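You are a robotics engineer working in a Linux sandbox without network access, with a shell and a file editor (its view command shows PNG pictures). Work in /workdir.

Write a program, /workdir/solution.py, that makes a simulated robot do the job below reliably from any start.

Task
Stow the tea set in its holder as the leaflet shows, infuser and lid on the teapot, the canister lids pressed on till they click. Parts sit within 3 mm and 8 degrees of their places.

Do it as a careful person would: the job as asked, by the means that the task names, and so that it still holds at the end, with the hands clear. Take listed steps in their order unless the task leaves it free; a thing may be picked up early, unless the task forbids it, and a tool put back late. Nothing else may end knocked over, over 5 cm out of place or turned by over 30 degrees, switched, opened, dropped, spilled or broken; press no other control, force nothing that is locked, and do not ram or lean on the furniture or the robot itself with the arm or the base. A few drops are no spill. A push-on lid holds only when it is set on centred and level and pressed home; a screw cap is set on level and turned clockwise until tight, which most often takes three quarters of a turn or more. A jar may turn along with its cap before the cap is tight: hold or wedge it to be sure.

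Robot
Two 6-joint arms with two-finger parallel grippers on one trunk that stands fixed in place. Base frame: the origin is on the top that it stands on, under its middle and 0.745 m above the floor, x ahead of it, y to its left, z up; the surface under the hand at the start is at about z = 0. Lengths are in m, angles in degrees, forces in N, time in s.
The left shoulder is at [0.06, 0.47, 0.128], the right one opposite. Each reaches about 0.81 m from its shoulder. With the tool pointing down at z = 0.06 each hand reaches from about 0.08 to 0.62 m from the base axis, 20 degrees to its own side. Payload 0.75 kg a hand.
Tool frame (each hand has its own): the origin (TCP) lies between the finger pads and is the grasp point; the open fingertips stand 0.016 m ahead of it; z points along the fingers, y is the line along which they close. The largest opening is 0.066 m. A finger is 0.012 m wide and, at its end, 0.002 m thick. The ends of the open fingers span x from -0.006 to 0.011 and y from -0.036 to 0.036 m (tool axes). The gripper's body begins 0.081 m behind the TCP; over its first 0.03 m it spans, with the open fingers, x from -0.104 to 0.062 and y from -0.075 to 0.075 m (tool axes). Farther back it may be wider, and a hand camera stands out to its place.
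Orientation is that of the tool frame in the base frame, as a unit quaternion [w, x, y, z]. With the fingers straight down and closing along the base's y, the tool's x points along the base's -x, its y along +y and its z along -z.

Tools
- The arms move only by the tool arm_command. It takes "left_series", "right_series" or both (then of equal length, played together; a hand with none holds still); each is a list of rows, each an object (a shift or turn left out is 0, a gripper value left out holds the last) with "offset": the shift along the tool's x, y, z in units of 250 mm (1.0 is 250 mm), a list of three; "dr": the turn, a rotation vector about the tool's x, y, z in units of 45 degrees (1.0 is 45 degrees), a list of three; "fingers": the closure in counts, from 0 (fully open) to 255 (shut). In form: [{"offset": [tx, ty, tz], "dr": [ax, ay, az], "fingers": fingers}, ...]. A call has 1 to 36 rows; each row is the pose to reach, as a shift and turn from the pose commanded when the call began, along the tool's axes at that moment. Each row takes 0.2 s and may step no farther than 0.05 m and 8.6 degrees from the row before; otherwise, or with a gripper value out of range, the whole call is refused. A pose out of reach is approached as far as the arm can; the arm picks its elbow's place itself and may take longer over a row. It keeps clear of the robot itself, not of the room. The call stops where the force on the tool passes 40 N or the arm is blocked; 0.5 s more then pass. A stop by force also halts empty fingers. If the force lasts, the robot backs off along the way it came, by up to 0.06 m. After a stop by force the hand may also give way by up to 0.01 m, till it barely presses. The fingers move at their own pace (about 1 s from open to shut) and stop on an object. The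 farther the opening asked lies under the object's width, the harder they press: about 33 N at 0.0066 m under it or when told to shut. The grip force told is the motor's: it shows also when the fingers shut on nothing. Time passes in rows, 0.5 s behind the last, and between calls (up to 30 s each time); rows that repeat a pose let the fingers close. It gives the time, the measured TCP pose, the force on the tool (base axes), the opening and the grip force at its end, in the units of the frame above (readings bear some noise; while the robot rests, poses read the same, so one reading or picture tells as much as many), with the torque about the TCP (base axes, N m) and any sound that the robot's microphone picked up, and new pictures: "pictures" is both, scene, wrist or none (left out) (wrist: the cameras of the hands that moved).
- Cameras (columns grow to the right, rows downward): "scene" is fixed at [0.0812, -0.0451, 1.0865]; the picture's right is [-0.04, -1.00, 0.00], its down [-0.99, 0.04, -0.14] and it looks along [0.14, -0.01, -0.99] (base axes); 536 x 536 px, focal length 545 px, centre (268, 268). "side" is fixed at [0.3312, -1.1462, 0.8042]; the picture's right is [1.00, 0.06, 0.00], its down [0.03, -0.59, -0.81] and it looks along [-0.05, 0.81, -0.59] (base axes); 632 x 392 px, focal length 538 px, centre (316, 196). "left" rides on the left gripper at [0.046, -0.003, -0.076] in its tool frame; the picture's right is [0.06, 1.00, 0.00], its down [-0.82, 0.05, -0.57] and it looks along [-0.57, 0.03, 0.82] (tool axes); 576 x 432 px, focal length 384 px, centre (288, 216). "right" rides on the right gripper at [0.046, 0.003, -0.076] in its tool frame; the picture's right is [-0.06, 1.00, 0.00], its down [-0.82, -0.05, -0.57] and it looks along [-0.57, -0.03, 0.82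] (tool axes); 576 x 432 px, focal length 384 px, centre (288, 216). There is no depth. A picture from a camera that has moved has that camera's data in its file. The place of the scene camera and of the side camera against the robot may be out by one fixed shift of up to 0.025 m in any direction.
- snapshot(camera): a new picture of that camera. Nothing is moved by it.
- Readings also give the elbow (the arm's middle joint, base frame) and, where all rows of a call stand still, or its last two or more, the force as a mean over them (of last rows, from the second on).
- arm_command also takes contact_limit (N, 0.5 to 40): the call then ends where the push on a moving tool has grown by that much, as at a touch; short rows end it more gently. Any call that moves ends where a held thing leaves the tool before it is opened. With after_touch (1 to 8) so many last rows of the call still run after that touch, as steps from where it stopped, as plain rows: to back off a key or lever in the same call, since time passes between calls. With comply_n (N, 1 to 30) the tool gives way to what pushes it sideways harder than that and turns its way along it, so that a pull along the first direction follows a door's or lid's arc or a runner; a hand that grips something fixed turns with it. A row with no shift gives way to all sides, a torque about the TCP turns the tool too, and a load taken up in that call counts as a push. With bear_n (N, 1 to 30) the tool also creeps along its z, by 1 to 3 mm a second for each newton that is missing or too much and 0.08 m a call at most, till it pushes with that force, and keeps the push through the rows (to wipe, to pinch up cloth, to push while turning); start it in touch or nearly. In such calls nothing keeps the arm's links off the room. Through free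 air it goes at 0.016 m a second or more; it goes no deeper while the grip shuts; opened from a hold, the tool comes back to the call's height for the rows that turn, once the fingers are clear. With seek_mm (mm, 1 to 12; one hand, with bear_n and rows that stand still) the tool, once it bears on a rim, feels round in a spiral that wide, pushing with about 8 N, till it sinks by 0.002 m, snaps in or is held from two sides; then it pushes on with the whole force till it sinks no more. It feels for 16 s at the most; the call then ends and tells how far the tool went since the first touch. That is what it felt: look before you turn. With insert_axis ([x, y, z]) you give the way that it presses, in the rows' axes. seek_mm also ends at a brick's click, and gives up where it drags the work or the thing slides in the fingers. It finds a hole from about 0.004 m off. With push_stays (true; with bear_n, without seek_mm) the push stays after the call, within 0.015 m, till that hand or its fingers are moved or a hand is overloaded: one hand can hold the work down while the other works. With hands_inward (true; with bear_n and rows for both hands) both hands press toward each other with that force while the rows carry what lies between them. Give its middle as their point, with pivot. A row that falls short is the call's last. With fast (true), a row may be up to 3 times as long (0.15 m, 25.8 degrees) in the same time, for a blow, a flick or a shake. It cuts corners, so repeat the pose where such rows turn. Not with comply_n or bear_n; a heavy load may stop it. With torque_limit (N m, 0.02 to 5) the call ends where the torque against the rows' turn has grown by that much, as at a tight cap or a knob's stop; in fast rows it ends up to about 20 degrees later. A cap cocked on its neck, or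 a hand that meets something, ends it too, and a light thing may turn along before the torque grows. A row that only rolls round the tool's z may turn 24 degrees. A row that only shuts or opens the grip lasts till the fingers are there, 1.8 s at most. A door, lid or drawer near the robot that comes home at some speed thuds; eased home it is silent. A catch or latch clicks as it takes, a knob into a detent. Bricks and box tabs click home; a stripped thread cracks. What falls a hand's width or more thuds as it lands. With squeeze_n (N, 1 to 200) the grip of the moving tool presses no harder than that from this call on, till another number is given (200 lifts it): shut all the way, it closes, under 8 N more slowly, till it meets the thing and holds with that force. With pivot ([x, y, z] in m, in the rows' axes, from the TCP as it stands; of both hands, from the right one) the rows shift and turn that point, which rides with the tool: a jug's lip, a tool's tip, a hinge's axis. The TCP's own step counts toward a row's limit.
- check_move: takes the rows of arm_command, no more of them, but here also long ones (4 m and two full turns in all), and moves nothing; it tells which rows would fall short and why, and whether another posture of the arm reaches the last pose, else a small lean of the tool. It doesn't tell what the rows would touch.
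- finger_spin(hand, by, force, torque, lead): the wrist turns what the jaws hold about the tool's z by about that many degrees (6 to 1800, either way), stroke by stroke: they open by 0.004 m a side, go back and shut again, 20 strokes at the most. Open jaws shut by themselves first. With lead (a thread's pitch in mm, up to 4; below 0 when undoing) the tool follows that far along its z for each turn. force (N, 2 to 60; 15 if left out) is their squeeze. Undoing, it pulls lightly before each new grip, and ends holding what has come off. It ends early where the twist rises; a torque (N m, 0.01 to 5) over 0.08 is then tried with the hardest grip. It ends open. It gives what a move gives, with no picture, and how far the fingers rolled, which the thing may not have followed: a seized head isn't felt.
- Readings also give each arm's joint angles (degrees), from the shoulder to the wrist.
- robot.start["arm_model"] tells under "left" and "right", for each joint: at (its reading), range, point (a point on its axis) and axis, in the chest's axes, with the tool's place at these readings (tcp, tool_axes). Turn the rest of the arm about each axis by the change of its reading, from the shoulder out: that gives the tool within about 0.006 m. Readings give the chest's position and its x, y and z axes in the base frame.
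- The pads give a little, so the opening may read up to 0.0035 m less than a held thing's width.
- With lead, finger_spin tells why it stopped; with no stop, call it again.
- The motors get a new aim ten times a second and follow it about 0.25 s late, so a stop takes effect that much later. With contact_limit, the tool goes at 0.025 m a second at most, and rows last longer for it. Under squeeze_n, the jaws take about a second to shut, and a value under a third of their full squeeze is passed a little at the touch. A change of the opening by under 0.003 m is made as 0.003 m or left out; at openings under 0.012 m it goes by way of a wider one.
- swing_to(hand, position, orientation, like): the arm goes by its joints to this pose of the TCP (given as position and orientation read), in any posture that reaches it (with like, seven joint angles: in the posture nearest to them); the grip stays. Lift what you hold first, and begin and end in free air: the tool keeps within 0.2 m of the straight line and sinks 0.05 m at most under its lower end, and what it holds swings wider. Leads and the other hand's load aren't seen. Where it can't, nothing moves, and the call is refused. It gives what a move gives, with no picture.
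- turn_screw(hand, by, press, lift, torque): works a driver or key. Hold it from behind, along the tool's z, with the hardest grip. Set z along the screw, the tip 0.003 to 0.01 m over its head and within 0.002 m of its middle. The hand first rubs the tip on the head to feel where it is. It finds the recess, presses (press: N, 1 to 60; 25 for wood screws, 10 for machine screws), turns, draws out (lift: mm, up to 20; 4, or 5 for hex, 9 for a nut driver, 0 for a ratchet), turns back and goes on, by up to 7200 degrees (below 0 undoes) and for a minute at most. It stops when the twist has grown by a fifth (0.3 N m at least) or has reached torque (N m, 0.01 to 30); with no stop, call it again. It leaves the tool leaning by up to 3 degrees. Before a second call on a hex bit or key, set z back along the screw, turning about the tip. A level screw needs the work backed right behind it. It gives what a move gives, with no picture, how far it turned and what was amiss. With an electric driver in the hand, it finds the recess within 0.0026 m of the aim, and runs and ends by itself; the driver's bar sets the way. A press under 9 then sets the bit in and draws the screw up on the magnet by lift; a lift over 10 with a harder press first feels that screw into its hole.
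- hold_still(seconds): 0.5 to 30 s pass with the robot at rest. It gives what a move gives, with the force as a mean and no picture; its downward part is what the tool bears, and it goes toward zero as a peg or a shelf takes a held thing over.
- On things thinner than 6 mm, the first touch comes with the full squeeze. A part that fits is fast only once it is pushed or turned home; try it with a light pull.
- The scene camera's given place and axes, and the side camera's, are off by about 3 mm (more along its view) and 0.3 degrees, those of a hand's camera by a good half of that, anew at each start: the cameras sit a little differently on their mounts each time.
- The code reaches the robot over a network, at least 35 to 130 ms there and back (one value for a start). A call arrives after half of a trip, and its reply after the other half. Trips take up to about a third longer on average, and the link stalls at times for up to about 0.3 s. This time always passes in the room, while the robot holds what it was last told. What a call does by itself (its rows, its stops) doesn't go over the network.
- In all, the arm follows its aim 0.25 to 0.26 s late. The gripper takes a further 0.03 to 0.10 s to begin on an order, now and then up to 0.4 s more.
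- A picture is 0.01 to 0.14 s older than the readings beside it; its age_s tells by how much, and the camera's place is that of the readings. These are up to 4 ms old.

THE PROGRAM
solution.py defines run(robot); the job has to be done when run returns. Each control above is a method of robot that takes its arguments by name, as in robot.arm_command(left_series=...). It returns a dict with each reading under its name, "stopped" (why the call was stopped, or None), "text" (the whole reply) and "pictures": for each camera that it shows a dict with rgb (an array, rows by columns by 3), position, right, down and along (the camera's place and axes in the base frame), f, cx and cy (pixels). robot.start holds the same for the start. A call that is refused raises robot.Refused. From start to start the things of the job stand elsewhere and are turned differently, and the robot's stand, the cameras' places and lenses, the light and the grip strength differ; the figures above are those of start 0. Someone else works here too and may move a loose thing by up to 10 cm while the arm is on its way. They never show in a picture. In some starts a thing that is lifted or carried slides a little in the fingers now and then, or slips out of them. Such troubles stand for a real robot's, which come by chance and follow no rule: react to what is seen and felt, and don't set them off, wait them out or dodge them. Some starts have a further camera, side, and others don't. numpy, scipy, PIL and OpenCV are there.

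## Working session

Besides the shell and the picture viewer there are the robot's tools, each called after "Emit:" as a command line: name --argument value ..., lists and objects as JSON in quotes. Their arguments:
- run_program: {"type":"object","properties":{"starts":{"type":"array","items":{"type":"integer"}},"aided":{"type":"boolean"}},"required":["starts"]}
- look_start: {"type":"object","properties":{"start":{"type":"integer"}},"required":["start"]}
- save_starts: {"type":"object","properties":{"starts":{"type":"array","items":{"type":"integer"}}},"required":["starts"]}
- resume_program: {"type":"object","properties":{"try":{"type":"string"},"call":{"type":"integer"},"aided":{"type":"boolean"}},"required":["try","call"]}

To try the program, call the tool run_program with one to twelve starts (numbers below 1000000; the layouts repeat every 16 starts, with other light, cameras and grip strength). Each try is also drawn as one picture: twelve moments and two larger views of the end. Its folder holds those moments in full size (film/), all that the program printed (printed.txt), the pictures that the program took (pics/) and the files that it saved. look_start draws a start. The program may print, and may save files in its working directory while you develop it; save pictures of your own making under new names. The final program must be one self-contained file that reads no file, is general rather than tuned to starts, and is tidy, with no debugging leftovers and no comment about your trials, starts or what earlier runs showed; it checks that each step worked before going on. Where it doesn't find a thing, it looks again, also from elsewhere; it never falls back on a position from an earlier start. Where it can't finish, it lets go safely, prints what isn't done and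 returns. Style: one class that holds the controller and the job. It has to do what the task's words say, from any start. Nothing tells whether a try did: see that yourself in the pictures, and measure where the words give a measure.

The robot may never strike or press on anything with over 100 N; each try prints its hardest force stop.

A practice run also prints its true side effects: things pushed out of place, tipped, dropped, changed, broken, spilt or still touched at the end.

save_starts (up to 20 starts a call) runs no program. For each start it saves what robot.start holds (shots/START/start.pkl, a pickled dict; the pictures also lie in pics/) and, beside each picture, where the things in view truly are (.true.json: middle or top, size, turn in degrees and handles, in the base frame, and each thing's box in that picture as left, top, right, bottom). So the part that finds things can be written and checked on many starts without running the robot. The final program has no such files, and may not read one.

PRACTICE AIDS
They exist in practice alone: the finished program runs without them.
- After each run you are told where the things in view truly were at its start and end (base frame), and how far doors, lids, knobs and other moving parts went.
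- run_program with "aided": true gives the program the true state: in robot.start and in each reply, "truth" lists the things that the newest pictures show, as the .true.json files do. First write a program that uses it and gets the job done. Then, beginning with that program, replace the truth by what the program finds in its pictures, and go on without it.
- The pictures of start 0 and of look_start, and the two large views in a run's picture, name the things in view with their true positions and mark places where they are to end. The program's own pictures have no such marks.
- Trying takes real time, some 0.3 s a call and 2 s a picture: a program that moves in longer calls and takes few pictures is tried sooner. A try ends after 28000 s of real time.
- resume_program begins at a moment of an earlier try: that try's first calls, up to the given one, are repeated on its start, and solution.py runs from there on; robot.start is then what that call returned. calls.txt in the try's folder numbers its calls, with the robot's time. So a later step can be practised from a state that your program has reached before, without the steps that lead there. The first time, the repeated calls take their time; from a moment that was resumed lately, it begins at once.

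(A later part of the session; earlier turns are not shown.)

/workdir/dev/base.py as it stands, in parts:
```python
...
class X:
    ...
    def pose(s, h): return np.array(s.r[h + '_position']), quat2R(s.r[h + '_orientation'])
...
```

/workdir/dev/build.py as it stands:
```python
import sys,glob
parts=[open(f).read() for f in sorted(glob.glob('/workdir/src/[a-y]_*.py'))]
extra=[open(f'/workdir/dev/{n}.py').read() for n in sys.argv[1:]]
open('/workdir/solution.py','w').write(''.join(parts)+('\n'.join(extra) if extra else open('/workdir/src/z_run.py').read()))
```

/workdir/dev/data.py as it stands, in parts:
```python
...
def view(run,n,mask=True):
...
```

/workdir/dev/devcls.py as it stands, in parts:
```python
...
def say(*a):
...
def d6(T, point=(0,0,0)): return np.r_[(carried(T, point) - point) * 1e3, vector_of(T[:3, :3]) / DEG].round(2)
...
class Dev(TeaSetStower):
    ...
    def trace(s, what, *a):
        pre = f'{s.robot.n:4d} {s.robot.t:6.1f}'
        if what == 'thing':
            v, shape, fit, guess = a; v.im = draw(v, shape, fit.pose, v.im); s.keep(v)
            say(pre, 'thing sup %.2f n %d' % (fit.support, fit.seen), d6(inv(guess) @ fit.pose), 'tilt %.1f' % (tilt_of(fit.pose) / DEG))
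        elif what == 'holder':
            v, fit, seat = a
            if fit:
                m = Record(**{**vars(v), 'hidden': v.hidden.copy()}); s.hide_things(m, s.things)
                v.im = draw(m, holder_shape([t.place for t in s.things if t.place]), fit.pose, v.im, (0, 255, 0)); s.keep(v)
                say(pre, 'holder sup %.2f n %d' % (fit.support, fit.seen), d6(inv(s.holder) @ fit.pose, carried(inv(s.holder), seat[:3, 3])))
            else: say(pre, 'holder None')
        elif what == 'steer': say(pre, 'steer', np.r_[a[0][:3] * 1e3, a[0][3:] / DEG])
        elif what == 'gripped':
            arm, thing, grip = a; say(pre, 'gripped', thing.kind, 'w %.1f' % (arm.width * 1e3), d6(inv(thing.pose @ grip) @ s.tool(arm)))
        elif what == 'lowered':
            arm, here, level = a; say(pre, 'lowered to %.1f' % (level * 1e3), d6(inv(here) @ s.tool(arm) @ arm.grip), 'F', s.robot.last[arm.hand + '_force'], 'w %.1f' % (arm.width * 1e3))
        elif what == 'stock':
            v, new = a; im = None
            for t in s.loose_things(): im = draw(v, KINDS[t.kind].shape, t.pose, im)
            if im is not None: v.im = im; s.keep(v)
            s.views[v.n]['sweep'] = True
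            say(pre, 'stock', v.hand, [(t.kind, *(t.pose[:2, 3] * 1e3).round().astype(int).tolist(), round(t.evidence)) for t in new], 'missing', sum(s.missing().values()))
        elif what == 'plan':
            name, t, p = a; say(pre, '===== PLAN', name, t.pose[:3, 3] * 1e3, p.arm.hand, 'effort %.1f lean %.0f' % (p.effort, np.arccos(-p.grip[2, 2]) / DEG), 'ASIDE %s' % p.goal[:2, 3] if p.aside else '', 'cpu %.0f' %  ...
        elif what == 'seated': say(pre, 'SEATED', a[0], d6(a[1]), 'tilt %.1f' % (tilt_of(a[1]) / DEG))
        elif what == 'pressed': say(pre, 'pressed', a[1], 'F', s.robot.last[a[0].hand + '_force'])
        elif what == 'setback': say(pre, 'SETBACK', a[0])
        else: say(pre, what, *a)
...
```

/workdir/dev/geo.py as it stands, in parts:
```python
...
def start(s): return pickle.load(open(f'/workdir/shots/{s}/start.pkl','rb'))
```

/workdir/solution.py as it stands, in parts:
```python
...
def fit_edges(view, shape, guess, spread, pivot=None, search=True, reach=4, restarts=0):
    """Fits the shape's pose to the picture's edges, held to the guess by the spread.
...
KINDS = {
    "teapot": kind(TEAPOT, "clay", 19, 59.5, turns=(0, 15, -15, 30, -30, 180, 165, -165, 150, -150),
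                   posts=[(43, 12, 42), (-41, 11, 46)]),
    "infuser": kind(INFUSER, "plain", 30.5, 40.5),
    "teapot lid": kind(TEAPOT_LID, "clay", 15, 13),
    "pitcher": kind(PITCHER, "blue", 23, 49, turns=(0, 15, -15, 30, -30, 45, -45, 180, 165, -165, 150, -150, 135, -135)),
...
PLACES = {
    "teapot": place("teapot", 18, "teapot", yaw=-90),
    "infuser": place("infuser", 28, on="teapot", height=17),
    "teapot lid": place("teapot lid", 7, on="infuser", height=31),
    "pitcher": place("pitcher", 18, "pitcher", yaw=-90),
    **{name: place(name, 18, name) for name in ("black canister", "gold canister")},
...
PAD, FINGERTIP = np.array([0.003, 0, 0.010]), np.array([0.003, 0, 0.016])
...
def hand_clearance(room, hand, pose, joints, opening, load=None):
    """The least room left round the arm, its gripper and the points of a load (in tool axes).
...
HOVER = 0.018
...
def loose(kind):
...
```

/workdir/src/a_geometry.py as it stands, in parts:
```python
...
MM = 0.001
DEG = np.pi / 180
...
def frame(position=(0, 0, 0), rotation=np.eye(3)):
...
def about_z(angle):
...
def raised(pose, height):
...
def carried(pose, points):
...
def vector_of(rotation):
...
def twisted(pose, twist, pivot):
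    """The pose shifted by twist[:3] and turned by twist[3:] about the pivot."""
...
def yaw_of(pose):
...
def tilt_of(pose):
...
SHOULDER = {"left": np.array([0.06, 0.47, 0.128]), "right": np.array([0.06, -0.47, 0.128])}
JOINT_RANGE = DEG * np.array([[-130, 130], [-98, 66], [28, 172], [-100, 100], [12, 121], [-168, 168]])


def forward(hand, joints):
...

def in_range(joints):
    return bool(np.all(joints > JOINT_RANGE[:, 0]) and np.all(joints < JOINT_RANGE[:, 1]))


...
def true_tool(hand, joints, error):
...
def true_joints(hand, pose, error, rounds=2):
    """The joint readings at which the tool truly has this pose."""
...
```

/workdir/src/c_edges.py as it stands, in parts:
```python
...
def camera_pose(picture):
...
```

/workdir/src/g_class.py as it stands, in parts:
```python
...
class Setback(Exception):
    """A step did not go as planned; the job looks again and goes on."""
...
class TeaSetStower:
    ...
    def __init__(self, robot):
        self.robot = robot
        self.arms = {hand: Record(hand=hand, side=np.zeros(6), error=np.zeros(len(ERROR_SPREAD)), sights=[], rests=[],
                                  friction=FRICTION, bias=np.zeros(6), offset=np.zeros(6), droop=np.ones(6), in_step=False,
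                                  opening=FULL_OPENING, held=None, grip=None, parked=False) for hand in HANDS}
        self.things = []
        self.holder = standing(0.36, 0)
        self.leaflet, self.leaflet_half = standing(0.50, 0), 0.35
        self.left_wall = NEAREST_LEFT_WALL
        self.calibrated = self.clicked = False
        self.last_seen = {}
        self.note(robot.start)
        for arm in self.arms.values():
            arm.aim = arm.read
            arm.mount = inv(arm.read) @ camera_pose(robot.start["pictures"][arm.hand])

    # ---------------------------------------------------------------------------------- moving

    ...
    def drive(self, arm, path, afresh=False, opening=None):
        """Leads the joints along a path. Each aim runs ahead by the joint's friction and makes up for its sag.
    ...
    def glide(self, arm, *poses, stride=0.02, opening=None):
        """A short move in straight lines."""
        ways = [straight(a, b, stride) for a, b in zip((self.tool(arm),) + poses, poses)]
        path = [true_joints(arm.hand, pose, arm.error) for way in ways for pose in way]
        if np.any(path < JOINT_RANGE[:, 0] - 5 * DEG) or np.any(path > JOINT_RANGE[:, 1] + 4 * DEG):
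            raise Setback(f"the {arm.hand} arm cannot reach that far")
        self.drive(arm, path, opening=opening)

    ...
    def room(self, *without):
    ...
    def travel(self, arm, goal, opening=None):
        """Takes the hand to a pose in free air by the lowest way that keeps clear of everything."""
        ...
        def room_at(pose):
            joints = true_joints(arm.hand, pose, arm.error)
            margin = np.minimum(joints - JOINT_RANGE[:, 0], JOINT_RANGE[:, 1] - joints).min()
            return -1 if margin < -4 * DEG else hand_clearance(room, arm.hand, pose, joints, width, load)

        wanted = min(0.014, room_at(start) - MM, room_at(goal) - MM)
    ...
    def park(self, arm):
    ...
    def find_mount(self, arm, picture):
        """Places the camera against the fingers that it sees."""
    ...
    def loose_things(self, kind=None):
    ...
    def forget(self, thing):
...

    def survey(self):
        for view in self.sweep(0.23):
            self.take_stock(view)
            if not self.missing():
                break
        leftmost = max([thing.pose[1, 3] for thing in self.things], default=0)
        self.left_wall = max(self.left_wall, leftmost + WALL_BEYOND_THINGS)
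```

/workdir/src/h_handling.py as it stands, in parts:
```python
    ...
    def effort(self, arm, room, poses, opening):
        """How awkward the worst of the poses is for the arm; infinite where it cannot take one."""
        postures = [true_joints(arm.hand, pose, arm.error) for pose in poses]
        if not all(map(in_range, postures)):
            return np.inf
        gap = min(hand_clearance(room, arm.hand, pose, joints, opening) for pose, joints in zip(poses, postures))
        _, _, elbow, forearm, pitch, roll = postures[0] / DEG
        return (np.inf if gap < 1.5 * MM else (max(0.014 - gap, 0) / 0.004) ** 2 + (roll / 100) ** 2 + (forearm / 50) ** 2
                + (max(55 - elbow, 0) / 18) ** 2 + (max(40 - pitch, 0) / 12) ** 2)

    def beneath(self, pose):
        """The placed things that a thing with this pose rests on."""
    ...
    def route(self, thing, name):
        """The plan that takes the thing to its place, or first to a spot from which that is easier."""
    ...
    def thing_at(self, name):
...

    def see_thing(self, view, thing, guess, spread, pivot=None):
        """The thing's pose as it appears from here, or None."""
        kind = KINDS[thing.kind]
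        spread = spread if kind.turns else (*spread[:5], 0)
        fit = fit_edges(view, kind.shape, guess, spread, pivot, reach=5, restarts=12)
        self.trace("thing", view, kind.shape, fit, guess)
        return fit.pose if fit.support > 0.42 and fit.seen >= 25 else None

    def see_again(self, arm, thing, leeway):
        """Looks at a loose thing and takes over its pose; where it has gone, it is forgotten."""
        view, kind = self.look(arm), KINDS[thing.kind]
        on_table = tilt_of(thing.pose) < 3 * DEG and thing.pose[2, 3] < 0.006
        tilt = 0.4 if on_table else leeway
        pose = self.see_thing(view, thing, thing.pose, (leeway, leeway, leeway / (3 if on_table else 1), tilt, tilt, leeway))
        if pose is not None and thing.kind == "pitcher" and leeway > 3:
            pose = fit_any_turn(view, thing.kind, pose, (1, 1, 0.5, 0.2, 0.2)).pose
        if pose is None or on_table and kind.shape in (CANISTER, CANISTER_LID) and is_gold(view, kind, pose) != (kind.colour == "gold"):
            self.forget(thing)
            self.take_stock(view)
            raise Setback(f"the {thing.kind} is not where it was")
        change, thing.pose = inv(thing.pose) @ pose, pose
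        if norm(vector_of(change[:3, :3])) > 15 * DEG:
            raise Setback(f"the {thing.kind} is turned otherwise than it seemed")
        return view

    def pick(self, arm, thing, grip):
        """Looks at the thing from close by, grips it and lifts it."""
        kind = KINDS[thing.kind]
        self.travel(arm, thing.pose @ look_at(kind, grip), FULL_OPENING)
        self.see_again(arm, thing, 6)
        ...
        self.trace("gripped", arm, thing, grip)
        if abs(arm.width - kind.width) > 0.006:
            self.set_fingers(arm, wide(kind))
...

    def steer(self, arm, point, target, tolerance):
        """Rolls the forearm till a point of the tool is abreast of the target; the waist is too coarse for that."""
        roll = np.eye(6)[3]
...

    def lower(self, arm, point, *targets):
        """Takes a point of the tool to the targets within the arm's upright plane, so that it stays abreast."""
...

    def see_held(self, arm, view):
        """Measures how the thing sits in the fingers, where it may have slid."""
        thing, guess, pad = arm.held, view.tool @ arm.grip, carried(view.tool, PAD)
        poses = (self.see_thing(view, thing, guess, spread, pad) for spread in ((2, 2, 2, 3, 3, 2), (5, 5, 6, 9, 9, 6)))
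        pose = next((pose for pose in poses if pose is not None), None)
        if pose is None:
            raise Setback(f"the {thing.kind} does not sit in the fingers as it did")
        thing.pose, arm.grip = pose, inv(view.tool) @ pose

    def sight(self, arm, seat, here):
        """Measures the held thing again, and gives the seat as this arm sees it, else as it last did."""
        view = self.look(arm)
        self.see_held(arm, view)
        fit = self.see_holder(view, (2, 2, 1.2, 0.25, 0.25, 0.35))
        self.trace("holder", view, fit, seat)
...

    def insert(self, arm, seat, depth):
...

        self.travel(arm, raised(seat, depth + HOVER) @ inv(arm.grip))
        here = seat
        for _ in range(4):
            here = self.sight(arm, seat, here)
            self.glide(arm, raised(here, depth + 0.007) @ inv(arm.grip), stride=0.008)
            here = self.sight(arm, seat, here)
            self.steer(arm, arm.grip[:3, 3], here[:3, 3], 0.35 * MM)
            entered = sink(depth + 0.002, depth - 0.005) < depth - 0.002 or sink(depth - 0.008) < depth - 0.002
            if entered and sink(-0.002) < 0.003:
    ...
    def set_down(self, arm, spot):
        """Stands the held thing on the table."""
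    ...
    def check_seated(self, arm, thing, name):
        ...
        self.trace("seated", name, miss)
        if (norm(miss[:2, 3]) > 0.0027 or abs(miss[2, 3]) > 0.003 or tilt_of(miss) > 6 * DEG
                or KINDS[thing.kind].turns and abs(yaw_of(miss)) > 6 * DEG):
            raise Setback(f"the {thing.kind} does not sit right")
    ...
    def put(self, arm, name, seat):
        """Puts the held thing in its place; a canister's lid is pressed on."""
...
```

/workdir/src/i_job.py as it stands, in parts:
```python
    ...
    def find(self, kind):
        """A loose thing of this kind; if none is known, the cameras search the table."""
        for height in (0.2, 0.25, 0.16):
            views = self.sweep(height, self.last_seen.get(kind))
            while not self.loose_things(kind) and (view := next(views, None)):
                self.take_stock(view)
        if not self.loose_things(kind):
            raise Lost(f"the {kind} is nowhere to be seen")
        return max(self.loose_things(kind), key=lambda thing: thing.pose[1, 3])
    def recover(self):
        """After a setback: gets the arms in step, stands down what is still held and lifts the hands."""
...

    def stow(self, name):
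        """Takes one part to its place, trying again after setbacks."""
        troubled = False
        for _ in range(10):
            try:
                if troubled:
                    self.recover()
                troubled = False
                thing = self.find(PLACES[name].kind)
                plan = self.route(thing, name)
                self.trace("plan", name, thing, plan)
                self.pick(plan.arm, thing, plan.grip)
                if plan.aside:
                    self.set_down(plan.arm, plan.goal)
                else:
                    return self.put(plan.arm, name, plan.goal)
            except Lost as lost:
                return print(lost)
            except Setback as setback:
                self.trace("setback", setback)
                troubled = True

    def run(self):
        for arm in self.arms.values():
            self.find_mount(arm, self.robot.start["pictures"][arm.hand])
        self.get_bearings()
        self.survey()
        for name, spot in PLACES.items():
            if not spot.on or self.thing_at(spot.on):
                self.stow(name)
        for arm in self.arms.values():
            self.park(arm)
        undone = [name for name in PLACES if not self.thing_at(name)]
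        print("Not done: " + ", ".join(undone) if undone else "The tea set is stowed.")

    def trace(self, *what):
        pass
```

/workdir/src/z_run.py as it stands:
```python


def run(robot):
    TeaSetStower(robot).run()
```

```bash
cd /workdir; python - <<'E'
p='src/a_geometry.py'; s=open(p).read()
s=s.replace('''[12, 121], [-168, 168]])
''','''[12, 121], [-168, 168]])
JOINT_SLACK = DEG * np.array([10, 3, 13, 10, 4, 6])  # how far a move may stray beyond the range that plans keep to
''')
s=s.replace('''def in_range(joints):
    return bool(np.all(joints > JOINT_RANGE[:, 0]) and np.all(joints < JOINT_RANGE[:, 1]))''','''def in_range(joints, slack=0):
    return bool(np.all(joints > JOINT_RANGE[:, 0] - slack) and np.all(joints < JOINT_RANGE[:, 1] + slack))''')
open(p,'w').write(s)

p='src/g_class.py'; s=open(p).read()
s=s.replace('''        if np.any(path < JOINT_RANGE[:, 0] - 5 * DEG) or np.any(path > JOINT_RANGE[:, 1] + 4 * DEG):
''','''        if not in_range(path, JOINT_SLACK):
''')
s=s.replace('''            margin = np.minimum(joints - JOINT_RANGE[:, 0], JOINT_RANGE[:, 1] - joints).min()
            return -1 if margin < -4 * DEG else hand_clearance(room, arm.hand, pose, joints, width, load)
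''','''            return hand_clearance(room, arm.hand, pose, joints, width, load) if in_range(joints, JOINT_SLACK) else -1
''')
open(p,'w').write(s)

p='src/h_handling.py'; s=open(p).read()
s=s.replace('''        _, _, elbow, forearm, pitch, roll = postures[0] / DEG
''','''        _, _, elbow, forearm, pitch, roll = postures[0] / DEG
        elbow = min(elbow, min(joints[2] for joints in postures) / DEG + 10)
''')
a=s.index("    def steer(self"); b=s.index("    def lower(self")
s=s[:a]+'''    def steer(self, arm, points, targets, tolerance):
        """Rolls the forearm till a point of the tool is abreast of its target; the waist is too coarse for that.

        With a second point, the wrist rolls as well.
        """
        points, targets = np.atleast_2d(points, targets)
        rolls = DEG * np.eye(6)[[3, 5][:len(points)]]
        for round_ in range(9):
            across = about_z(arm.joints[0])[:, 1]
            here, *beside = (carried(true_tool(arm.hand, arm.joints + roll, arm.error), points) @ across for roll in (0, *rolls))
            miss, effect = targets @ across - here, (beside - here).T
            self.trace("steer", arm, points, targets)
            if abs(miss).max() < tolerance * (1 + round_ / 5):
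                return
            if abs(miss.mean()) > 3.5 * MM or abs(effect[0, 0]) < MM:
                self.glide(arm, frame(miss.mean() * across) @ self.tool(arm))
            else:
                self.drive(arm, [arm.joints + 0.7 * np.clip(np.linalg.lstsq(effect, miss, rcond=0.05)[0], -3, 3) @ rolls])

'''+s[b:]
a=s.index("    def see_held(self"); b=s.index("    def sight(self")
s=s[:a]+'''    def see_held(self, arm, view):
        """Measures how the thing sits in the fingers, where it may have slid or swung."""
        thing, pad = arm.held, carried(view.tool, PAD)
        best = self.fit_thing(view, thing, view.tool @ arm.grip, (2, 2, 2, 3, 3, 2), pad)
        if best.support < 0.66:
            for swung in DEG * np.array([0, 10, -10, 20, -20, 32, -32, 45, -45]):
                guess = twisted(view.tool @ arm.grip, np.r_[0, 0, 0, swung * view.tool[:3, 1]], pad)
                fit = self.fit_thing(view, thing, guess, (4, 4, 5, 5, 5, 4), pad)
                best = fit if fit.support > best.support + 0.05 else best
        if best.support < 0.45:
            raise Setback(f"the {thing.kind} does not sit in the fingers as it did")
        thing.pose, arm.grip = best.pose, inv(view.tool) @ best.pose

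'''+s[b:]
a=s.index("    def see_thing(self"); b=s.index("    def see_again(self")
s=s[:a]+'''    def fit_thing(self, view, thing, guess, spread, pivot=None):
        kind = KINDS[thing.kind]
        fit = fit_edges(view, kind.shape, guess, spread if kind.turns else (*spread[:5], 0), pivot, reach=5, restarts=12)
        self.trace("thing", view, kind.shape, fit, guess)
        fit.support *= fit.seen >= 25
        return fit

    def see_thing(self, view, thing, spread):
        """The thing's pose as it appears from here, or None."""
        fit = self.fit_thing(view, thing, thing.pose, spread)
        return fit.pose if fit.support > 0.42 else None

'''+s[b:]
s=s.replace("self.see_thing(view, thing, thing.pose, ","self.see_thing(view, thing, ")
s=s.replace('''            self.steer(arm, arm.grip[:3, 3], here[:3, 3], 0.35 * MM)
''','''            self.steer(arm, carried(arm.grip, marks), carried(here, marks), 0.35 * MM)
''')
s=s.replace('''        self.travel(arm, raised(seat, depth + HOVER) @ inv(arm.grip))
        here = seat
        for _ in range(4):
            here = self.sight(arm, seat, here)
''','''        kind, here = KINDS[arm.held.kind], seat
        marks = [(x, 0, 0) for x in {-kind.aft, kind.aft}]
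        self.travel(arm, raised(seat, depth + HOVER) @ inv(arm.grip))
        for _ in range(4):
            here = self.sight(arm, seat, here)
            tool = here @ inv(arm.grip)
            joints = true_joints(arm.hand, tool, arm.error)
            if hand_clearance(self.room(*self.beneath(seat)), arm.hand, tool, joints, loose(kind)) < -1.5 * MM:
                raise Setback(f"the {arm.held.kind} has slid too far in the fingers")
''')
s=s.replace('''        if (norm(miss[:2, 3]) > 0.0027 or abs(miss[2, 3]) > 0.003 or tilt_of(miss) > 6 * DEG
                or KINDS[thing.kind].turns and abs(yaw_of(miss)) > 6 * DEG):''','''        if (norm(miss[:2, 3]) > 0.003 or miss[2, 3] > 0.003 or tilt_of(miss) > 5.5 * DEG
                or KINDS[thing.kind].turns and abs(yaw_of(miss)) > 5.5 * DEG):''')
s=s.replace("abs(arm.width - kind.width) > 0.006:","abs(arm.width - kind.width) > 0.0065:")
open(p,'w').write(s)

p='dev/devcls.py'; s=open(p).read()
s=s.replace('''elif what == 'steer': say(pre, 'steer', np.r_[a[0][:3] * 1e3, a[0][3:] / DEG])''','''elif what == 'steer':
            arm, pts, tg = a; say(pre, 'steer', ((carried(s.tool(arm), pts) - tg) @ about_z(arm.joints[0])).ravel() * 1e3)''')
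s=s.replace('''say(pre, 'lowered to %.1f' % (level * 1e3), d6(inv(here) @ s.tool(arm) @ arm.grip),''','''T = s.tool(arm) @ arm.grip; say(pre, 'lowered to %.1f' % (level * 1e3), np.r_[(T - here)[:3, 3] @ about_z(arm.joints[0]) * 1e3, vector_of(T[:3, :3] @ here[:3, :3].T) @ about_z(arm.joints[0]) / DEG],''')
open(p,'w').write(s)
E
python dev/build.py devcls x_all; python -c "import ast;ast.parse(open('solution.py').read())"; grep -n "see_thing\|fit_thing" src/*.py
```

```text
src/h_handling.py:79:    def fit_thing(self, view, thing, guess, spread, pivot=None):
src/h_handling.py:86:    def see_thing(self, view, thing, spread):
src/h_handling.py:88:        fit = self.fit_thing(view, thing, thing.pose, spread)
src/h_handling.py:96:        pose = self.see_thing(view, thing, (leeway, leeway, leeway / (3 if on_table else 1), tilt, tilt, leeway))
src/h_handling.py:160:        best = self.fit_thing(view, thing, view.tool @ arm.grip, (2, 2, 2, 3, 3, 2), pad)
src/h_handling.py:164:                fit = self.fit_thing(view, thing, guess, (4, 4, 5, 5, 5, 4), pad)
src/h_handling.py:234:        pose = self.see_thing(view, thing, (2, 2, 2.5, 2.5, 2.5, 3))
```

```bash
cd /workdir; python - <<'E'
p='src/i_job.py'; s=open(p).read()
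a=s.index("    def stow(self"); b=s.index("    def trace(self")
s=s[:a]+'''    def stow(self, name):
        """Takes one part to its place, by way of a spot on the table where need be."""
        for _ in range(3):
            thing = self.find(PLACES[name].kind)
            plan = self.route(thing, name)
            self.trace("plan", name, thing, plan)
            self.pick(plan.arm, thing, plan.grip)
            if not plan.aside:
                return self.put(plan.arm, name, plan.goal)
            self.set_down(plan.arm, plan.goal)
        raise Setback(f"the {name} gets no nearer to its place")

    def withdraw(self):
        for arm in self.arms.values():
            self.park(arm)

    def persist(self, step, *what):
        """Does a step, and after a setback recovers and tries again. Tells whether the step is done."""
        for _ in range(10):
            try:
                if self.trouble:
                    self.recover()
                self.trouble = None
                step(*what)
                return True
            except (Setback, self.robot.Refused) as setback:
                self.trace("setback", setback)
                self.trouble = setback
                if isinstance(setback, Lost):
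                    break
        print(f"Gave up a step: {self.trouble}.")
        return False

    def run(self):
        if self.persist(self.get_bearings):
            self.persist(self.survey)
            for name, spot in PLACES.items():
                if not spot.on or self.thing_at(spot.on):
                    self.persist(self.stow, name)
        self.persist(self.withdraw)
        undone = [name for name in PLACES if not self.thing_at(name)]
        print(f"Not done: {', '.join(undone)}." if undone else "The tea set is stowed.")

'''+s[b:]
s=s.replace('''        for height in (0.2, 0.25, 0.16):
            views''','''        for height in (0.2, 0.25, 0.16):
            if not self.loose_things(kind):
                for thing in [thing for thing in self.loose_things() if thing.kind in self.surplus()]:
                    self.last_seen[kind] = thing.pose[:3, 3]
                    self.forget(thing)
            views''')
open(p,'w').write(s)
p='src/g_class.py'; s=open(p).read()
s=s.replace('''        self.last_seen = {}
''','''        self.last_seen, self.trouble = {}, None
''')
s=s.replace('''            arm.mount = inv(arm.read) @ camera_pose(robot.start["pictures"][arm.hand])
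''','''            arm.mount = inv(arm.read) @ camera_pose(robot.start["pictures"][arm.hand])
            self.find_mount(arm, robot.start["pictures"][arm.hand])
''')
s=s.replace('''    def survey(self):''','''    def surplus(self):
        return Counter(thing.kind for thing in self.things) - Counter(spot.kind for spot in PLACES.values())

    def survey(self):''')
s=s.replace('''        for arm in self.arms.values():
            self.park(arm)
        picture =''','''        self.withdraw()
        picture =''')
open(p,'w').write(s)
E
python dev/build.py devcls x_all
```

```text
(no output)
```

Emit:
run_program --starts '[6,7,8,9,10,11,12,14]' --aided true

```text
start 6: the program ran to its end; ended at 779 s after 466 calls; force stops 0; side effects: none; picture: runs/021_start6/film.png
truly, at the start (base frame, m): tea set holder middle [0.353, 0.036, 0.015], turned -96.0 degrees; tasting cup middle [0.234, 0.284, 0.018], turned 124.0 degrees; aroma cup middle [0.146, 0.284, 0.025], turned -70.0 degrees; tasting cup middle [0.101, 0.183, 0.018], turned 75.0 degrees; aroma cup middle [0.272, 0.362, 0.025], turned 59.0 degrees; tasting cup middle [0.013, -0.314, 0.018], turned 141.0 degrees; aroma cup middle [0.192, -0.2, 0.025], turned 145.0 degrees; tasting cup middle [0.109, -0.22, 0.018], turned -142.0 degrees; aroma cup middle [0.124, 0.014, 0.025], turned -173.0 degrees; clay teapot middle [0.383, 0.33, 0.023], turned 28.0 degrees; tea infuser middle [0.225, 0.462, 0.019], turned -149.0 degrees; teapot lid middle [0.368, 0.431, 0.013], turned -56.0 degrees; tea pitcher middle [0.114, -0.09, 0.03], turned 79.0 degrees; black tea canister middle [0.218, -0.448, 0.03], turned 159.0 degrees; gold tea canister middle [0.265, -0.275, 0.03], turned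 -171.0 degrees; pair of tea tongs middle [0.179, 0.041, 0.008], turned -85.0 degrees
truly, at the end (base frame, m): tea set holder middle [0.353, 0.036, 0.015], turned -96.0 degrees; tasting cup middle [0.318, 0.152, 0.034], turned 133.0 degrees; aroma cup middle [0.376, 0.146, 0.037], turned -21.0 degrees; tasting cup middle [0.309, 0.079, 0.034], turned 115.0 degrees; aroma cup middle [0.352, -0.077, 0.037], turned 13.0 degrees; tasting cup middle [0.292, -0.068, 0.034], turned 60.0 degrees; aroma cup middle [0.359, -0.001, 0.037], turned 108.0 degrees; tasting cup middle [0.301, 0.006, 0.034], turned 166.0 degrees; aroma cup middle [0.37, 0.071, 0.037], turned -163.0 degrees; clay teapot middle [0.434, 0.072, 0.035], turned -97.0 degrees; tea infuser middle [0.434, 0.075, 0.048], turned 159.0 degrees; teapot lid middle [0.435, 0.075, 0.073], turned -93.0 degrees; tea pitcher middle [0.424, -0.023, 0.042], turned -97.0 degrees; black tea canister middle [0.443, 0.156, 0.042], turned -130.0 degrees; gold tea canister middle [0.415, -0.102, 0.042], turned -163.0 degrees; pair of tea tongs middle [0.258, 0.048, 0.032], turned -96.0 degrees
The tea set is stowed.

start 7: the program ran to its end; ended at 772 s after 493 calls; force stops 0; side effects: none; picture: runs/021_start7/film.png
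truly, at the start (base frame, m): tea set holder middle [0.383, 0.122, 0.015], turned -88.0 degrees; tasting cup middle [0.233, 0.439, 0.018], turned -85.0 degrees; aroma cup middle [0.194, 0.334, 0.025], turned 47.0 degrees; tasting cup middle [0.102, 0.322, 0.018], turned -45.0 degrees; aroma cup middle [0.505, 0.475, 0.025], turned 68.0 degrees; tasting cup middle [0.193, -0.297, 0.018], turned -136.0 degrees; aroma cup middle [0.404, -0.141, 0.025], turned -14.0 degrees; tasting cup middle [0.216, -0.146, 0.018], turned -98.0 degrees; aroma cup middle [0.307, -0.182, 0.025], turned -3.0 degrees; clay teapot middle [0.365, 0.371, 0.023], turned 139.0 degrees; tea infuser middle [0.154, 0.57, 0.019], turned -101.0 degrees; teapot lid middle [0.407, 0.482, 0.013], turned 180.0 degrees; tea pitcher middle [0.292, -0.105, 0.03], turned -73.0 degrees; black tea canister middle [0.094, -0.294, 0.03], turned -28.0 degrees; gold tea canister middle [0.5, -0.23, 0.03], turned -56.0 degrees; pair of tea tongs middle [0.062, 0.157, 0.008], turned 82.0 degrees
truly, at the end (base frame, m): tea set holder middle [0.383, 0.122, 0.015], turned -88.0 degrees; tasting cup middle [0.331, 0.23, 0.034], turned -99.0 degrees; aroma cup middle [0.393, 0.159, 0.037], turned 79.0 degrees; tasting cup middle [0.334, 0.157, 0.034], turned -13.0 degrees; aroma cup middle [0.391, 0.233, 0.037], turned 55.0 degrees; tasting cup middle [0.337, 0.011, 0.034], turned -150.0 degrees; aroma cup middle [0.396, 0.086, 0.037], turned 18.0 degrees; tasting cup middle [0.334, 0.083, 0.034], turned -51.0 degrees; aroma cup middle [0.397, 0.012, 0.037], turned -16.0 degrees; clay teapot middle [0.458, 0.169, 0.035], turned -88.0 degrees; tea infuser middle [0.458, 0.17, 0.048], turned 170.0 degrees;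 teapot lid middle [0.459, 0.17, 0.073], turned 151.0 degrees; tea pitcher middle [0.462, 0.073, 0.042], turned -88.0 degrees; black tea canister middle [0.455, 0.254, 0.042], turned -12.0 degrees; gold tea canister middle [0.463, -0.006, 0.042], turned -40.0 degrees; pair of tea tongs middle [0.287, 0.118, 0.032], turned -88.0 degrees
The tea set is stowed.

start 8: the program ran to its end; ended at 798 s after 501 calls; force stops 0; side effects: none; picture: runs/021_start8/film.png
truly, at the start (base frame, m): tea set holder middle [0.35, -0.047, 0.015], turned -88.0 degrees; tasting cup middle [0.402, 0.321, 0.018], turned 15.0 degrees; aroma cup middle [0.301, 0.3, 0.025], turned 8.0 degrees; tasting cup middle [0.136, 0.072, 0.018], turned 115.0 degrees; aroma cup middle [0.059, 0.148, 0.025], turned 29.0 degrees; tasting cup middle [0.198, -0.565, 0.018], turned -176.0 degrees; aroma cup middle [0.192, -0.453, 0.025], turned 110.0 degrees; tasting cup middle [0.207, -0.388, 0.018], turned -99.0 degrees; aroma cup middle [0.458, -0.468, 0.025], turned -88.0 degrees; clay teapot middle [0.216, 0.203, 0.023], turned -72.0 degrees; tea infuser middle [0.115, 0.248, 0.019], turned -163.0 degrees; teapot lid middle [0.473, 0.226, 0.013], turned 139.0 degrees; tea pitcher middle [0.395, -0.324, 0.03], turned -103.0 degrees; black tea canister middle [0.125, -0.209, 0.03], turned -173.0 degrees; gold tea canister middle [0.491, -0.404, 0.03], turned 178.0 degrees; pair of tea tongs middle [0.129, -0.063, 0.008], turned -165.0 degrees
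truly, at the end (base frame, m): tea set holder middle [0.35, -0.047, 0.015], turned -88.0 degrees; tasting cup middle [0.297, 0.061, 0.034], turned 2.0 degrees; aroma cup middle [0.356, 0.065, 0.037], turned 25.0 degrees; tasting cup middle [0.3, -0.011, 0.034], turned 164.0 degrees; aroma cup middle [0.359, -0.009, 0.037], turned 107.0 degrees; tasting cup middle [0.306, -0.159, 0.034], turned -113.0 degrees; aroma cup middle [0.363, -0.082, 0.037], turned 113.0 degrees; tasting cup middle [0.304, -0.085, 0.034], turned -86.0 degrees; aroma cup middle [0.366, -0.156, 0.037], turned -71.0 degrees; clay teapot middle [0.424, 0.001, 0.035], turned -89.0 degrees; tea infuser middle [0.425, 0.004, 0.048], turned 108.0 degrees; teapot lid middle [0.424, 0.004, 0.073], turned 110.0 degrees; tea pitcher middle [0.427, -0.094, 0.042], turned -87.0 degrees; black tea canister middle [0.421, 0.086, 0.042], turned -156.0 degrees; gold tea canister middle [0.431, -0.173, 0.042], turned -166.0 degrees; pair of tea tongs middle [0.254, -0.052, 0.032], turned -88.0 degrees
The tea set is stowed.

start 9: the program ran to its end; ended at 784 s after 475 calls; force stops 0; side effects: none; picture: runs/021_start9/film.png
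truly, at the start (base frame, m): tea set holder middle [0.325, 0.001, 0.015], turned -87.0 degrees; tasting cup middle [0.214, 0.228, 0.018], turned 15.0 degrees; aroma cup middle [0.121, 0.164, 0.025], turned 170.0 degrees; tasting cup middle [0.005, 0.235, 0.018], turned -29.0 degrees; aroma cup middle [0.334, 0.528, 0.025], turned 2.0 degrees; tasting cup middle [0.148, -0.178, 0.018], turned -21.0 degrees; aroma cup middle [0.425, -0.211, 0.025], turned -86.0 degrees; tasting cup middle [0.125, -0.077, 0.018], turned 72.0 degrees; aroma cup middle [0.397, -0.359, 0.025], turned -105.0 degrees; clay teapot middle [0.459, 0.387, 0.023], turned 9.0 degrees; tea infuser middle [0.354, 0.228, 0.019], turned -140.0 degrees; teapot lid middle [0.482, 0.27, 0.013], turned 179.0 degrees; tea pitcher middle [0.044, -0.287, 0.03], turned -29.0 degrees; black tea canister middle [0.188, -0.29, 0.03], turned 173.0 degrees; gold tea canister middle [0.43, -0.285, 0.03], turned -94.0 degrees; pair of tea tongs middle [0.1, 0.05, 0.008], turned -63.0 degrees
truly, at the end (base frame, m): tea set holder middle [0.325, 0.001, 0.015], turned -87.0 degrees; tasting cup middle [0.274, 0.035, 0.034], turned 33.0 degrees; aroma cup middle [0.334, 0.038, 0.037], turned -126.0 degrees; tasting cup middle [0.272, 0.109, 0.034], turned 48.0 degrees; aroma cup middle [0.331, 0.111, 0.037], turned -25.0 degrees; tasting cup middle [0.283, -0.112, 0.034], turned -64.0 degrees; aroma cup middle [0.338, -0.036, 0.037], turned -98.0 degrees; tasting cup middle [0.277, -0.038, 0.034], turned 31.0 degrees; aroma cup middle [0.343, -0.11, 0.037], turned -102.0 degrees; clay teapot middle [0.4, 0.05, 0.035], turned -88.0 degrees; tea infuser middle [0.398, 0.053, 0.048], turned -153.0 degrees;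 teapot lid middle [0.399, 0.052, 0.073], turned 122.0 degrees; tea pitcher middle [0.403, -0.045, 0.042], turned -87.0 degrees; black tea canister middle [0.395, 0.134, 0.042], turned -153.0 degrees; gold tea canister middle [0.408, -0.124, 0.042], turned -75.0 degrees; pair of tea tongs middle [0.23, -0.005, 0.032], turned -87.0 degrees
The tea set is stowed.

start 10: the program ran to its end; ended at 782 s after 495 calls; force stops 0; side effects: none; picture: runs/021_start10/film.png
truly, at the start (base frame, m): tea set holder middle [0.347, 0.02, 0.015], turned -90.0 degrees; tasting cup middle [0.28, 0.398, 0.018], turned -83.0 degrees; aroma cup middle [0.121, 0.208, 0.025], turned -97.0 degrees; tasting cup middle [0.166, 0.047, 0.018], turned -129.0 degrees; aroma cup middle [0.322, 0.337, 0.025], turned 95.0 degrees; tasting cup middle [0.288, -0.505, 0.018], turned -135.0 degrees; aroma cup middle [0.393, -0.266, 0.025], turned 60.0 degrees; tasting cup middle [0.299, -0.273, 0.018], turned 98.0 degrees; aroma cup middle [0.19, -0.408, 0.025], turned -54.0 degrees; clay teapot middle [0.488, 0.371, 0.023], turned -47.0 degrees; tea infuser middle [0.215, 0.488, 0.019], turned 134.0 degrees; teapot lid middle [0.404, 0.259, 0.013], turned 46.0 degrees; tea pitcher middle [0.078, -0.335, 0.03], turned 45.0 degrees; black tea canister middle [0.096, -0.125, 0.03], turned 91.0 degrees; gold tea canister middle [0.556, -0.293, 0.03], turned 144.0 degrees; pair of tea tongs middle [0.026, 0.211, 0.008], turned 65.0 degrees
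truly, at the end (base frame, m): tea set holder middle [0.347, 0.02, 0.015], turned -90.0 degrees; tasting cup middle [0.298, 0.13, 0.034], turned -98.0 degrees; aroma cup middle [0.359, 0.057, 0.037], turned -36.0 degrees; tasting cup middle [0.297, 0.057, 0.034], turned -82.0 degrees; aroma cup middle [0.358, 0.13, 0.037], turned 120.0 degrees; tasting cup middle [0.299, -0.09, 0.034], turned -60.0 degrees; aroma cup middle [0.359, -0.017, 0.037], turned 45.0 degrees; tasting cup middle [0.299, -0.016, 0.034], turned 114.0 degrees; aroma cup middle [0.19, -0.408, 0.025], turned -54.0 degrees; clay teapot middle [0.423, 0.065, 0.035], turned -90.0 degrees; tea infuser middle [0.423, 0.067, 0.048], turned 72.0 degrees; teapot lid middle [0.424, 0.067, 0.073], turned 29.0 degrees; tea pitcher middle [0.424, -0.031, 0.042], turned -90.0 degrees; black tea canister middle [0.424, 0.15, 0.042], turned 121.0 degrees; gold tea canister middle [0.423, -0.11, 0.042], turned 173.0 degrees; pair of tea tongs middle [0.251, 0.02, 0.032], turned -90.0 degrees
Gave up a step: the right arm was stopped: out of reach.
Not done: aroma cup 3.

start 11: the program ran to its end; ended at 1041 s after 578 calls; force stops 0; side effects: none; picture: runs/021_start11/film.png
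truly, at the start (base frame, m): tea set holder middle [0.376, 0.125, 0.015], turned -91.0 degrees; tasting cup middle [0.213, 0.57, 0.018], turned -158.0 degrees; aroma cup middle [0.33, 0.414, 0.025], turned -30.0 degrees; tasting cup middle [0.105, 0.293, 0.018], turned -144.0 degrees; aroma cup middle [0.203, 0.373, 0.025], turned 134.0 degrees; tasting cup middle [0.413, -0.374, 0.018], turned -121.0 degrees; aroma cup middle [0.259, -0.28, 0.025], turned -99.0 degrees; tasting cup middle [0.376, -0.159, 0.018], turned 160.0 degrees; aroma cup middle [0.48, -0.188, 0.025], turned 150.0 degrees; clay teapot middle [0.481, 0.372, 0.023], turned 76.0 degrees; tea infuser middle [0.205, 0.472, 0.019], turned -35.0 degrees; teapot lid middle [0.317, 0.583, 0.013], turned -53.0 degrees; tea pitcher middle [0.108, -0.142, 0.03], turned 63.0 degrees; black tea canister middle [0.193, -0.06, 0.03], turned 24.0 degrees; gold tea canister middle [0.182, 0.112, 0.03], turned -1.0 degrees; pair of tea tongs middle [0.07, 0.151, 0.008], turned 68.0 degrees
truly, at the end (base frame, m): tea set holder middle [0.376, 0.125, 0.015], turned -91.0 degrees; tasting cup middle [0.328, 0.237, 0.034], turned 141.0 degrees; aroma cup middle [0.388, 0.237, 0.037], turned -30.0 degrees; tasting cup middle [0.326, 0.163, 0.037], turned -102.0 degrees; aroma cup middle [0.387, 0.162, 0.037], turned 148.0 degrees; tasting cup middle [0.327, 0.015, 0.034], turned -91.0 degrees; aroma cup middle [0.385, 0.015, 0.037], turned -114.0 degrees; tasting cup middle [0.327, 0.09, 0.034], turned 159.0 degrees; aroma cup middle [0.387, 0.088, 0.037], turned 149.0 degrees; clay teapot middle [0.453, 0.168, 0.035], turned -90.0 degrees; tea infuser middle [0.454, 0.172, 0.048], turned -81.0 degrees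; teapot lid middle [0.454, 0.172, 0.073], turned -113.0 degrees; tea pitcher middle [0.453, 0.073, 0.042], turned -91.0 degrees; black tea canister middle [0.454, 0.254, 0.042], turned 40.0 degrees; gold tea canister middle [0.451, -0.005, 0.042], turned -17.0 degrees; pair of tea tongs middle [0.281, 0.125, 0.032], turned -91.0 degrees
The tea set is stowed.

start 12: the program ran to its end; ended at 478 s after 327 calls; force stops 0; side effects: ts black is still touched; picture: runs/021_start12/film.png
truly, at the start (base frame, m): tea set holder middle [0.348, 0.113, 0.015], turned -89.0 degrees; tasting cup middle [0.134, 0.582, 0.018], turned 14.0 degrees; aroma cup middle [0.228, 0.373, 0.025], turned -137.0 degrees; tasting cup middle [0.21, 0.529, 0.018], turned -179.0 degrees; aroma cup middle [0.09, 0.147, 0.025], turned -72.0 degrees; tasting cup middle [0.444, -0.144, 0.018], turned 0.0 degrees; aroma cup middle [0.189, -0.047, 0.025], turned 24.0 degrees; tasting cup middle [0.226, -0.122, 0.018], turned 120.0 degrees; aroma cup middle [0.101, -0.018, 0.025], turned 164.0 degrees; clay teapot middle [0.48, 0.522, 0.023], turned 45.0 degrees; tea infuser middle [0.412, 0.381, 0.019], turned 110.0 degrees; teapot lid middle [0.107, 0.229, 0.013], turned 7.0 degrees; tea pitcher middle [0.067, -0.122, 0.03], turned -163.0 degrees; black tea canister middle [0.103, -0.21, 0.03], turned -144.0 degrees; gold tea canister middle [0.254, -0.238, 0.03], turned -168.0 degrees; pair of tea tongs middle [0.186, 0.141, 0.008], turned -84.0 degrees
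truly, at the end (base frame, m): tea set holder middle [0.348, 0.113, 0.015], turned -89.0 degrees; tasting cup middle [0.134, 0.582, 0.018], turned 14.0 degrees; aroma cup middle [0.228, 0.373, 0.025], turned -137.0 degrees; tasting cup middle [0.21, 0.529, 0.018], turned -179.0 degrees; aroma cup middle [0.09, 0.147, 0.025], turned -72.0 degrees; tasting cup middle [0.444, -0.144, 0.018], turned 0.0 degrees; aroma cup middle [0.189, -0.047, 0.025], turned 24.0 degrees; tasting cup middle [0.226, -0.122, 0.018], turned 120.0 degrees; aroma cup middle [0.101, -0.018, 0.025], turned 164.0 degrees; clay teapot middle [0.424, 0.16, 0.035], turned -90.0 degrees; tea infuser middle [0.424, 0.162, 0.048], turned 80.0 degrees; teapot lid middle [0.424, 0.163, 0.073], turned 52.0 degrees; tea pitcher middle [0.426, 0.063, 0.042], turned -89.0 degrees; black tea canister middle [0.101, -0.208, 0.049], turned -144.0 degrees; gold tea canister middle [0.254, -0.238, 0.03], turned -168.0 degrees; pair of tea tongs middle [0.186, 0.141, 0.008], turned -84.0 degrees
Gave up a step: the left arm cannot reach that far.
Gave up a step: the left arm cannot reach that far.
Gave up a step: the left arm cannot reach that far.
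Gave up a step: the left arm cannot reach that far.
Gave up a step: the left arm cannot reach that far.
Gave up a step: the left arm cannot reach that far.
Gave up a step: the left arm cannot reach that far.
Gave up a step: the left arm cannot reach that far.
Gave up a step: the left arm cannot reach that far.
Gave up a step: the left arm cannot reach that far.
Gave up a step: the left arm cannot reach that far.
Gave up a step: the left arm cannot reach that far.
Not done: black canister, gold canister, black lid, gold lid, aroma cup 0, aroma cup 1, aroma cup 2, aroma cup 3, tasting cup 0, tasting cup 1, tasting cup 2, tasting cup 3, tongs.

start 14: the program ran to its end; ended at 706 s after 426 calls; force stops 0; side effects: none; picture: runs/021_start14/film.png
truly, at the start (base frame, m): tea set holder middle [0.357, 0.108, 0.015], turned -99.0 degrees; tasting cup middle [0.243, 0.495, 0.018], turned -119.0 degrees; aroma cup middle [0.157, 0.308, 0.025], turned -152.0 degrees; tasting cup middle [0.474, 0.509, 0.018], turned -30.0 degrees; aroma cup middle [0.106, 0.206, 0.025], turned -32.0 degrees; tasting cup middle [0.343, -0.353, 0.018], turned -37.0 degrees; aroma cup middle [0.107, -0.111, 0.025], turned -170.0 degrees; tasting cup middle [0.551, -0.168, 0.018], turned -127.0 degrees; aroma cup middle [0.169, -0.331, 0.025], turned 145.0 degrees; clay teapot middle [0.414, 0.394, 0.023], turned 41.0 degrees; tea infuser middle [0.233, 0.349, 0.019], turned -98.0 degrees; teapot lid middle [0.266, 0.419, 0.013], turned -156.0 degrees; tea pitcher middle [0.354, -0.139, 0.03], turned 86.0 degrees; black tea canister middle [0.203, -0.14, 0.03], turned -149.0 degrees; gold tea canister middle [0.436, -0.163, 0.03], turned 175.0 degrees;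 pair of tea tongs middle [0.138, 0.015, 0.008], turned 64.0 degrees
truly, at the end (base frame, m): tea set holder middle [0.357, 0.108, 0.015], turned -99.0 degrees; tasting cup middle [0.315, 0.152, 0.034], turned -159.0 degrees; aroma cup middle [0.386, 0.216, 0.037], turned -116.0 degrees; tasting cup middle [0.326, 0.226, 0.034], turned -70.0 degrees; aroma cup middle [0.374, 0.143, 0.037], turned 19.0 degrees; tasting cup middle [0.29, 0.008, 0.034], turned -47.0 degrees; aroma cup middle [0.362, 0.07, 0.037], turned -119.0 degrees; tasting cup middle [0.301, 0.081, 0.034], turned -105.0 degrees; aroma cup middle [0.35, -0.002, 0.037], turned -164.0 degrees; clay teapot middle [0.44, 0.14, 0.035], turned -99.0 degrees; tea infuser middle [0.44, 0.142, 0.048], turned -108.0 degrees; teapot lid middle [0.44, 0.143, 0.073], turned 179.0 degrees; tea pitcher middle [0.425, 0.045, 0.042], turned -100.0 degrees; black tea canister middle [0.454, 0.224, 0.042], turned -143.0 degrees; gold tea canister middle [0.411, -0.032, 0.042], turned 180.0 degrees; pair of tea tongs middle [0.262, 0.125, 0.032], turned -99.0 degrees
The tea set is stowed.
```

```bash
cd /workdir/runs; cat > ../dev/sb.sh <<'E'
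for d in /workdir/runs/$1*; do echo "== ${d##*/}"; grep -E "SETBACK|#|Trace" $d/dbg.txt | grep -v "heard: snap$" | cut -c1-${2:-190} | awk '{k=$0; sub(/^ *[0-9#]+ +[0-9.]+ /,"",k); k=substr(k,1,45); c[k]++; if(c[k]<=2) print}' ; done
E
bash ../dev/sb.sh 021 260; python ../dev/seated.py 021
```

```text
== 021_start10
 103  193.0 SETBACK the teapot lid is not where it was
 192  347.2 SETBACK the black lid is not where it was
   # 309 arm_command right hand out of reach, approached as far as the arm can: row 4 (row 4: the arm would meet the robot's body; short by 0.004 m and 0.0 degrees)
 309  530.2 SETBACK the right arm was stopped: out of reach
   # 316 arm_command right hand out of reach, approached as far as the arm can: row 4 (row 4: the arm would meet the robot's body; short by 0.006 m and 0.0 degrees)
 316  538.0 SETBACK the right arm was stopped: out of reach
== 021_start11
 108  223.0 SETBACK the teapot is not where it was
 151  308.7 SETBACK the infuser is not where it was
== 021_start12
 167  305.7 SETBACK the right arm finds no clear way
 208  378.2 SETBACK the left arm finds no clear way
 209  379.4 SETBACK the left arm cannot reach that far
 210  380.2 SETBACK the left arm cannot reach that far
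== 021_start14
== 021_start6
 279  487.8 SETBACK the aroma cup is not where it was
== 021_start7
== 021_start8
  62  117.7 SETBACK the teapot has slid too far in the fingers
 224  372.7 SETBACK the right arm cannot reach that far
 437  696.8 SETBACK the tasting cup does not sit right
== 021_start9
 451  743.9 SETBACK the tongs does not sit right
teapot           8 xy max 1.5 z 0.6..0.9 mean 0.8 tilt max 0.7 yaw [ 0.4  0.7 -0.7 -0.5 -1.1 -0.4 -0.2 -0.1]
infuser          8 xy max 1.6 z 0.4..0.9 mean 0.7 tilt max 0.9 yaw 
teapot lid       8 xy max 1.8 z -0.9..2.9 mean 0.3 tilt max 1.9 yaw 
pitcher          8 xy max 1.7 z -0.6..0.7 mean 0.2 tilt max 1.2 yaw [-0.3  0.9  0.2  0.2 -0.8  0.1 -0.2  0.5]
black canister   7 xy max 1.4 z -1.3..-0.2 mean -0.5 tilt max 2.2 yaw 
gold canister    7 xy max 1.5 z -0.9..1.4 mean 0.2 tilt max 1.7 yaw 
black lid        7 xy max 1.8 z -0.5..1.8 mean 0.1 tilt max 2.2 yaw 
gold lid         7 xy max 1.9 z 0.2..1.4 mean 0.7 tilt max 1.7 yaw 
aroma cup        27 xy max 1.5 z -0.1..0.9 mean 0.3 tilt max 1.2 yaw 
tasting cup      29 xy max 1.8 z 0.0..3.7 mean 0.6 tilt max 4.5 yaw 
tongs            8 xy max 2.6 z -1.0..5.3 mean 1.3 tilt max 2.3 yaw [ 0.2  0.  -0.4  0.4  0.1 -0.1  0.2 -0.1]
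```

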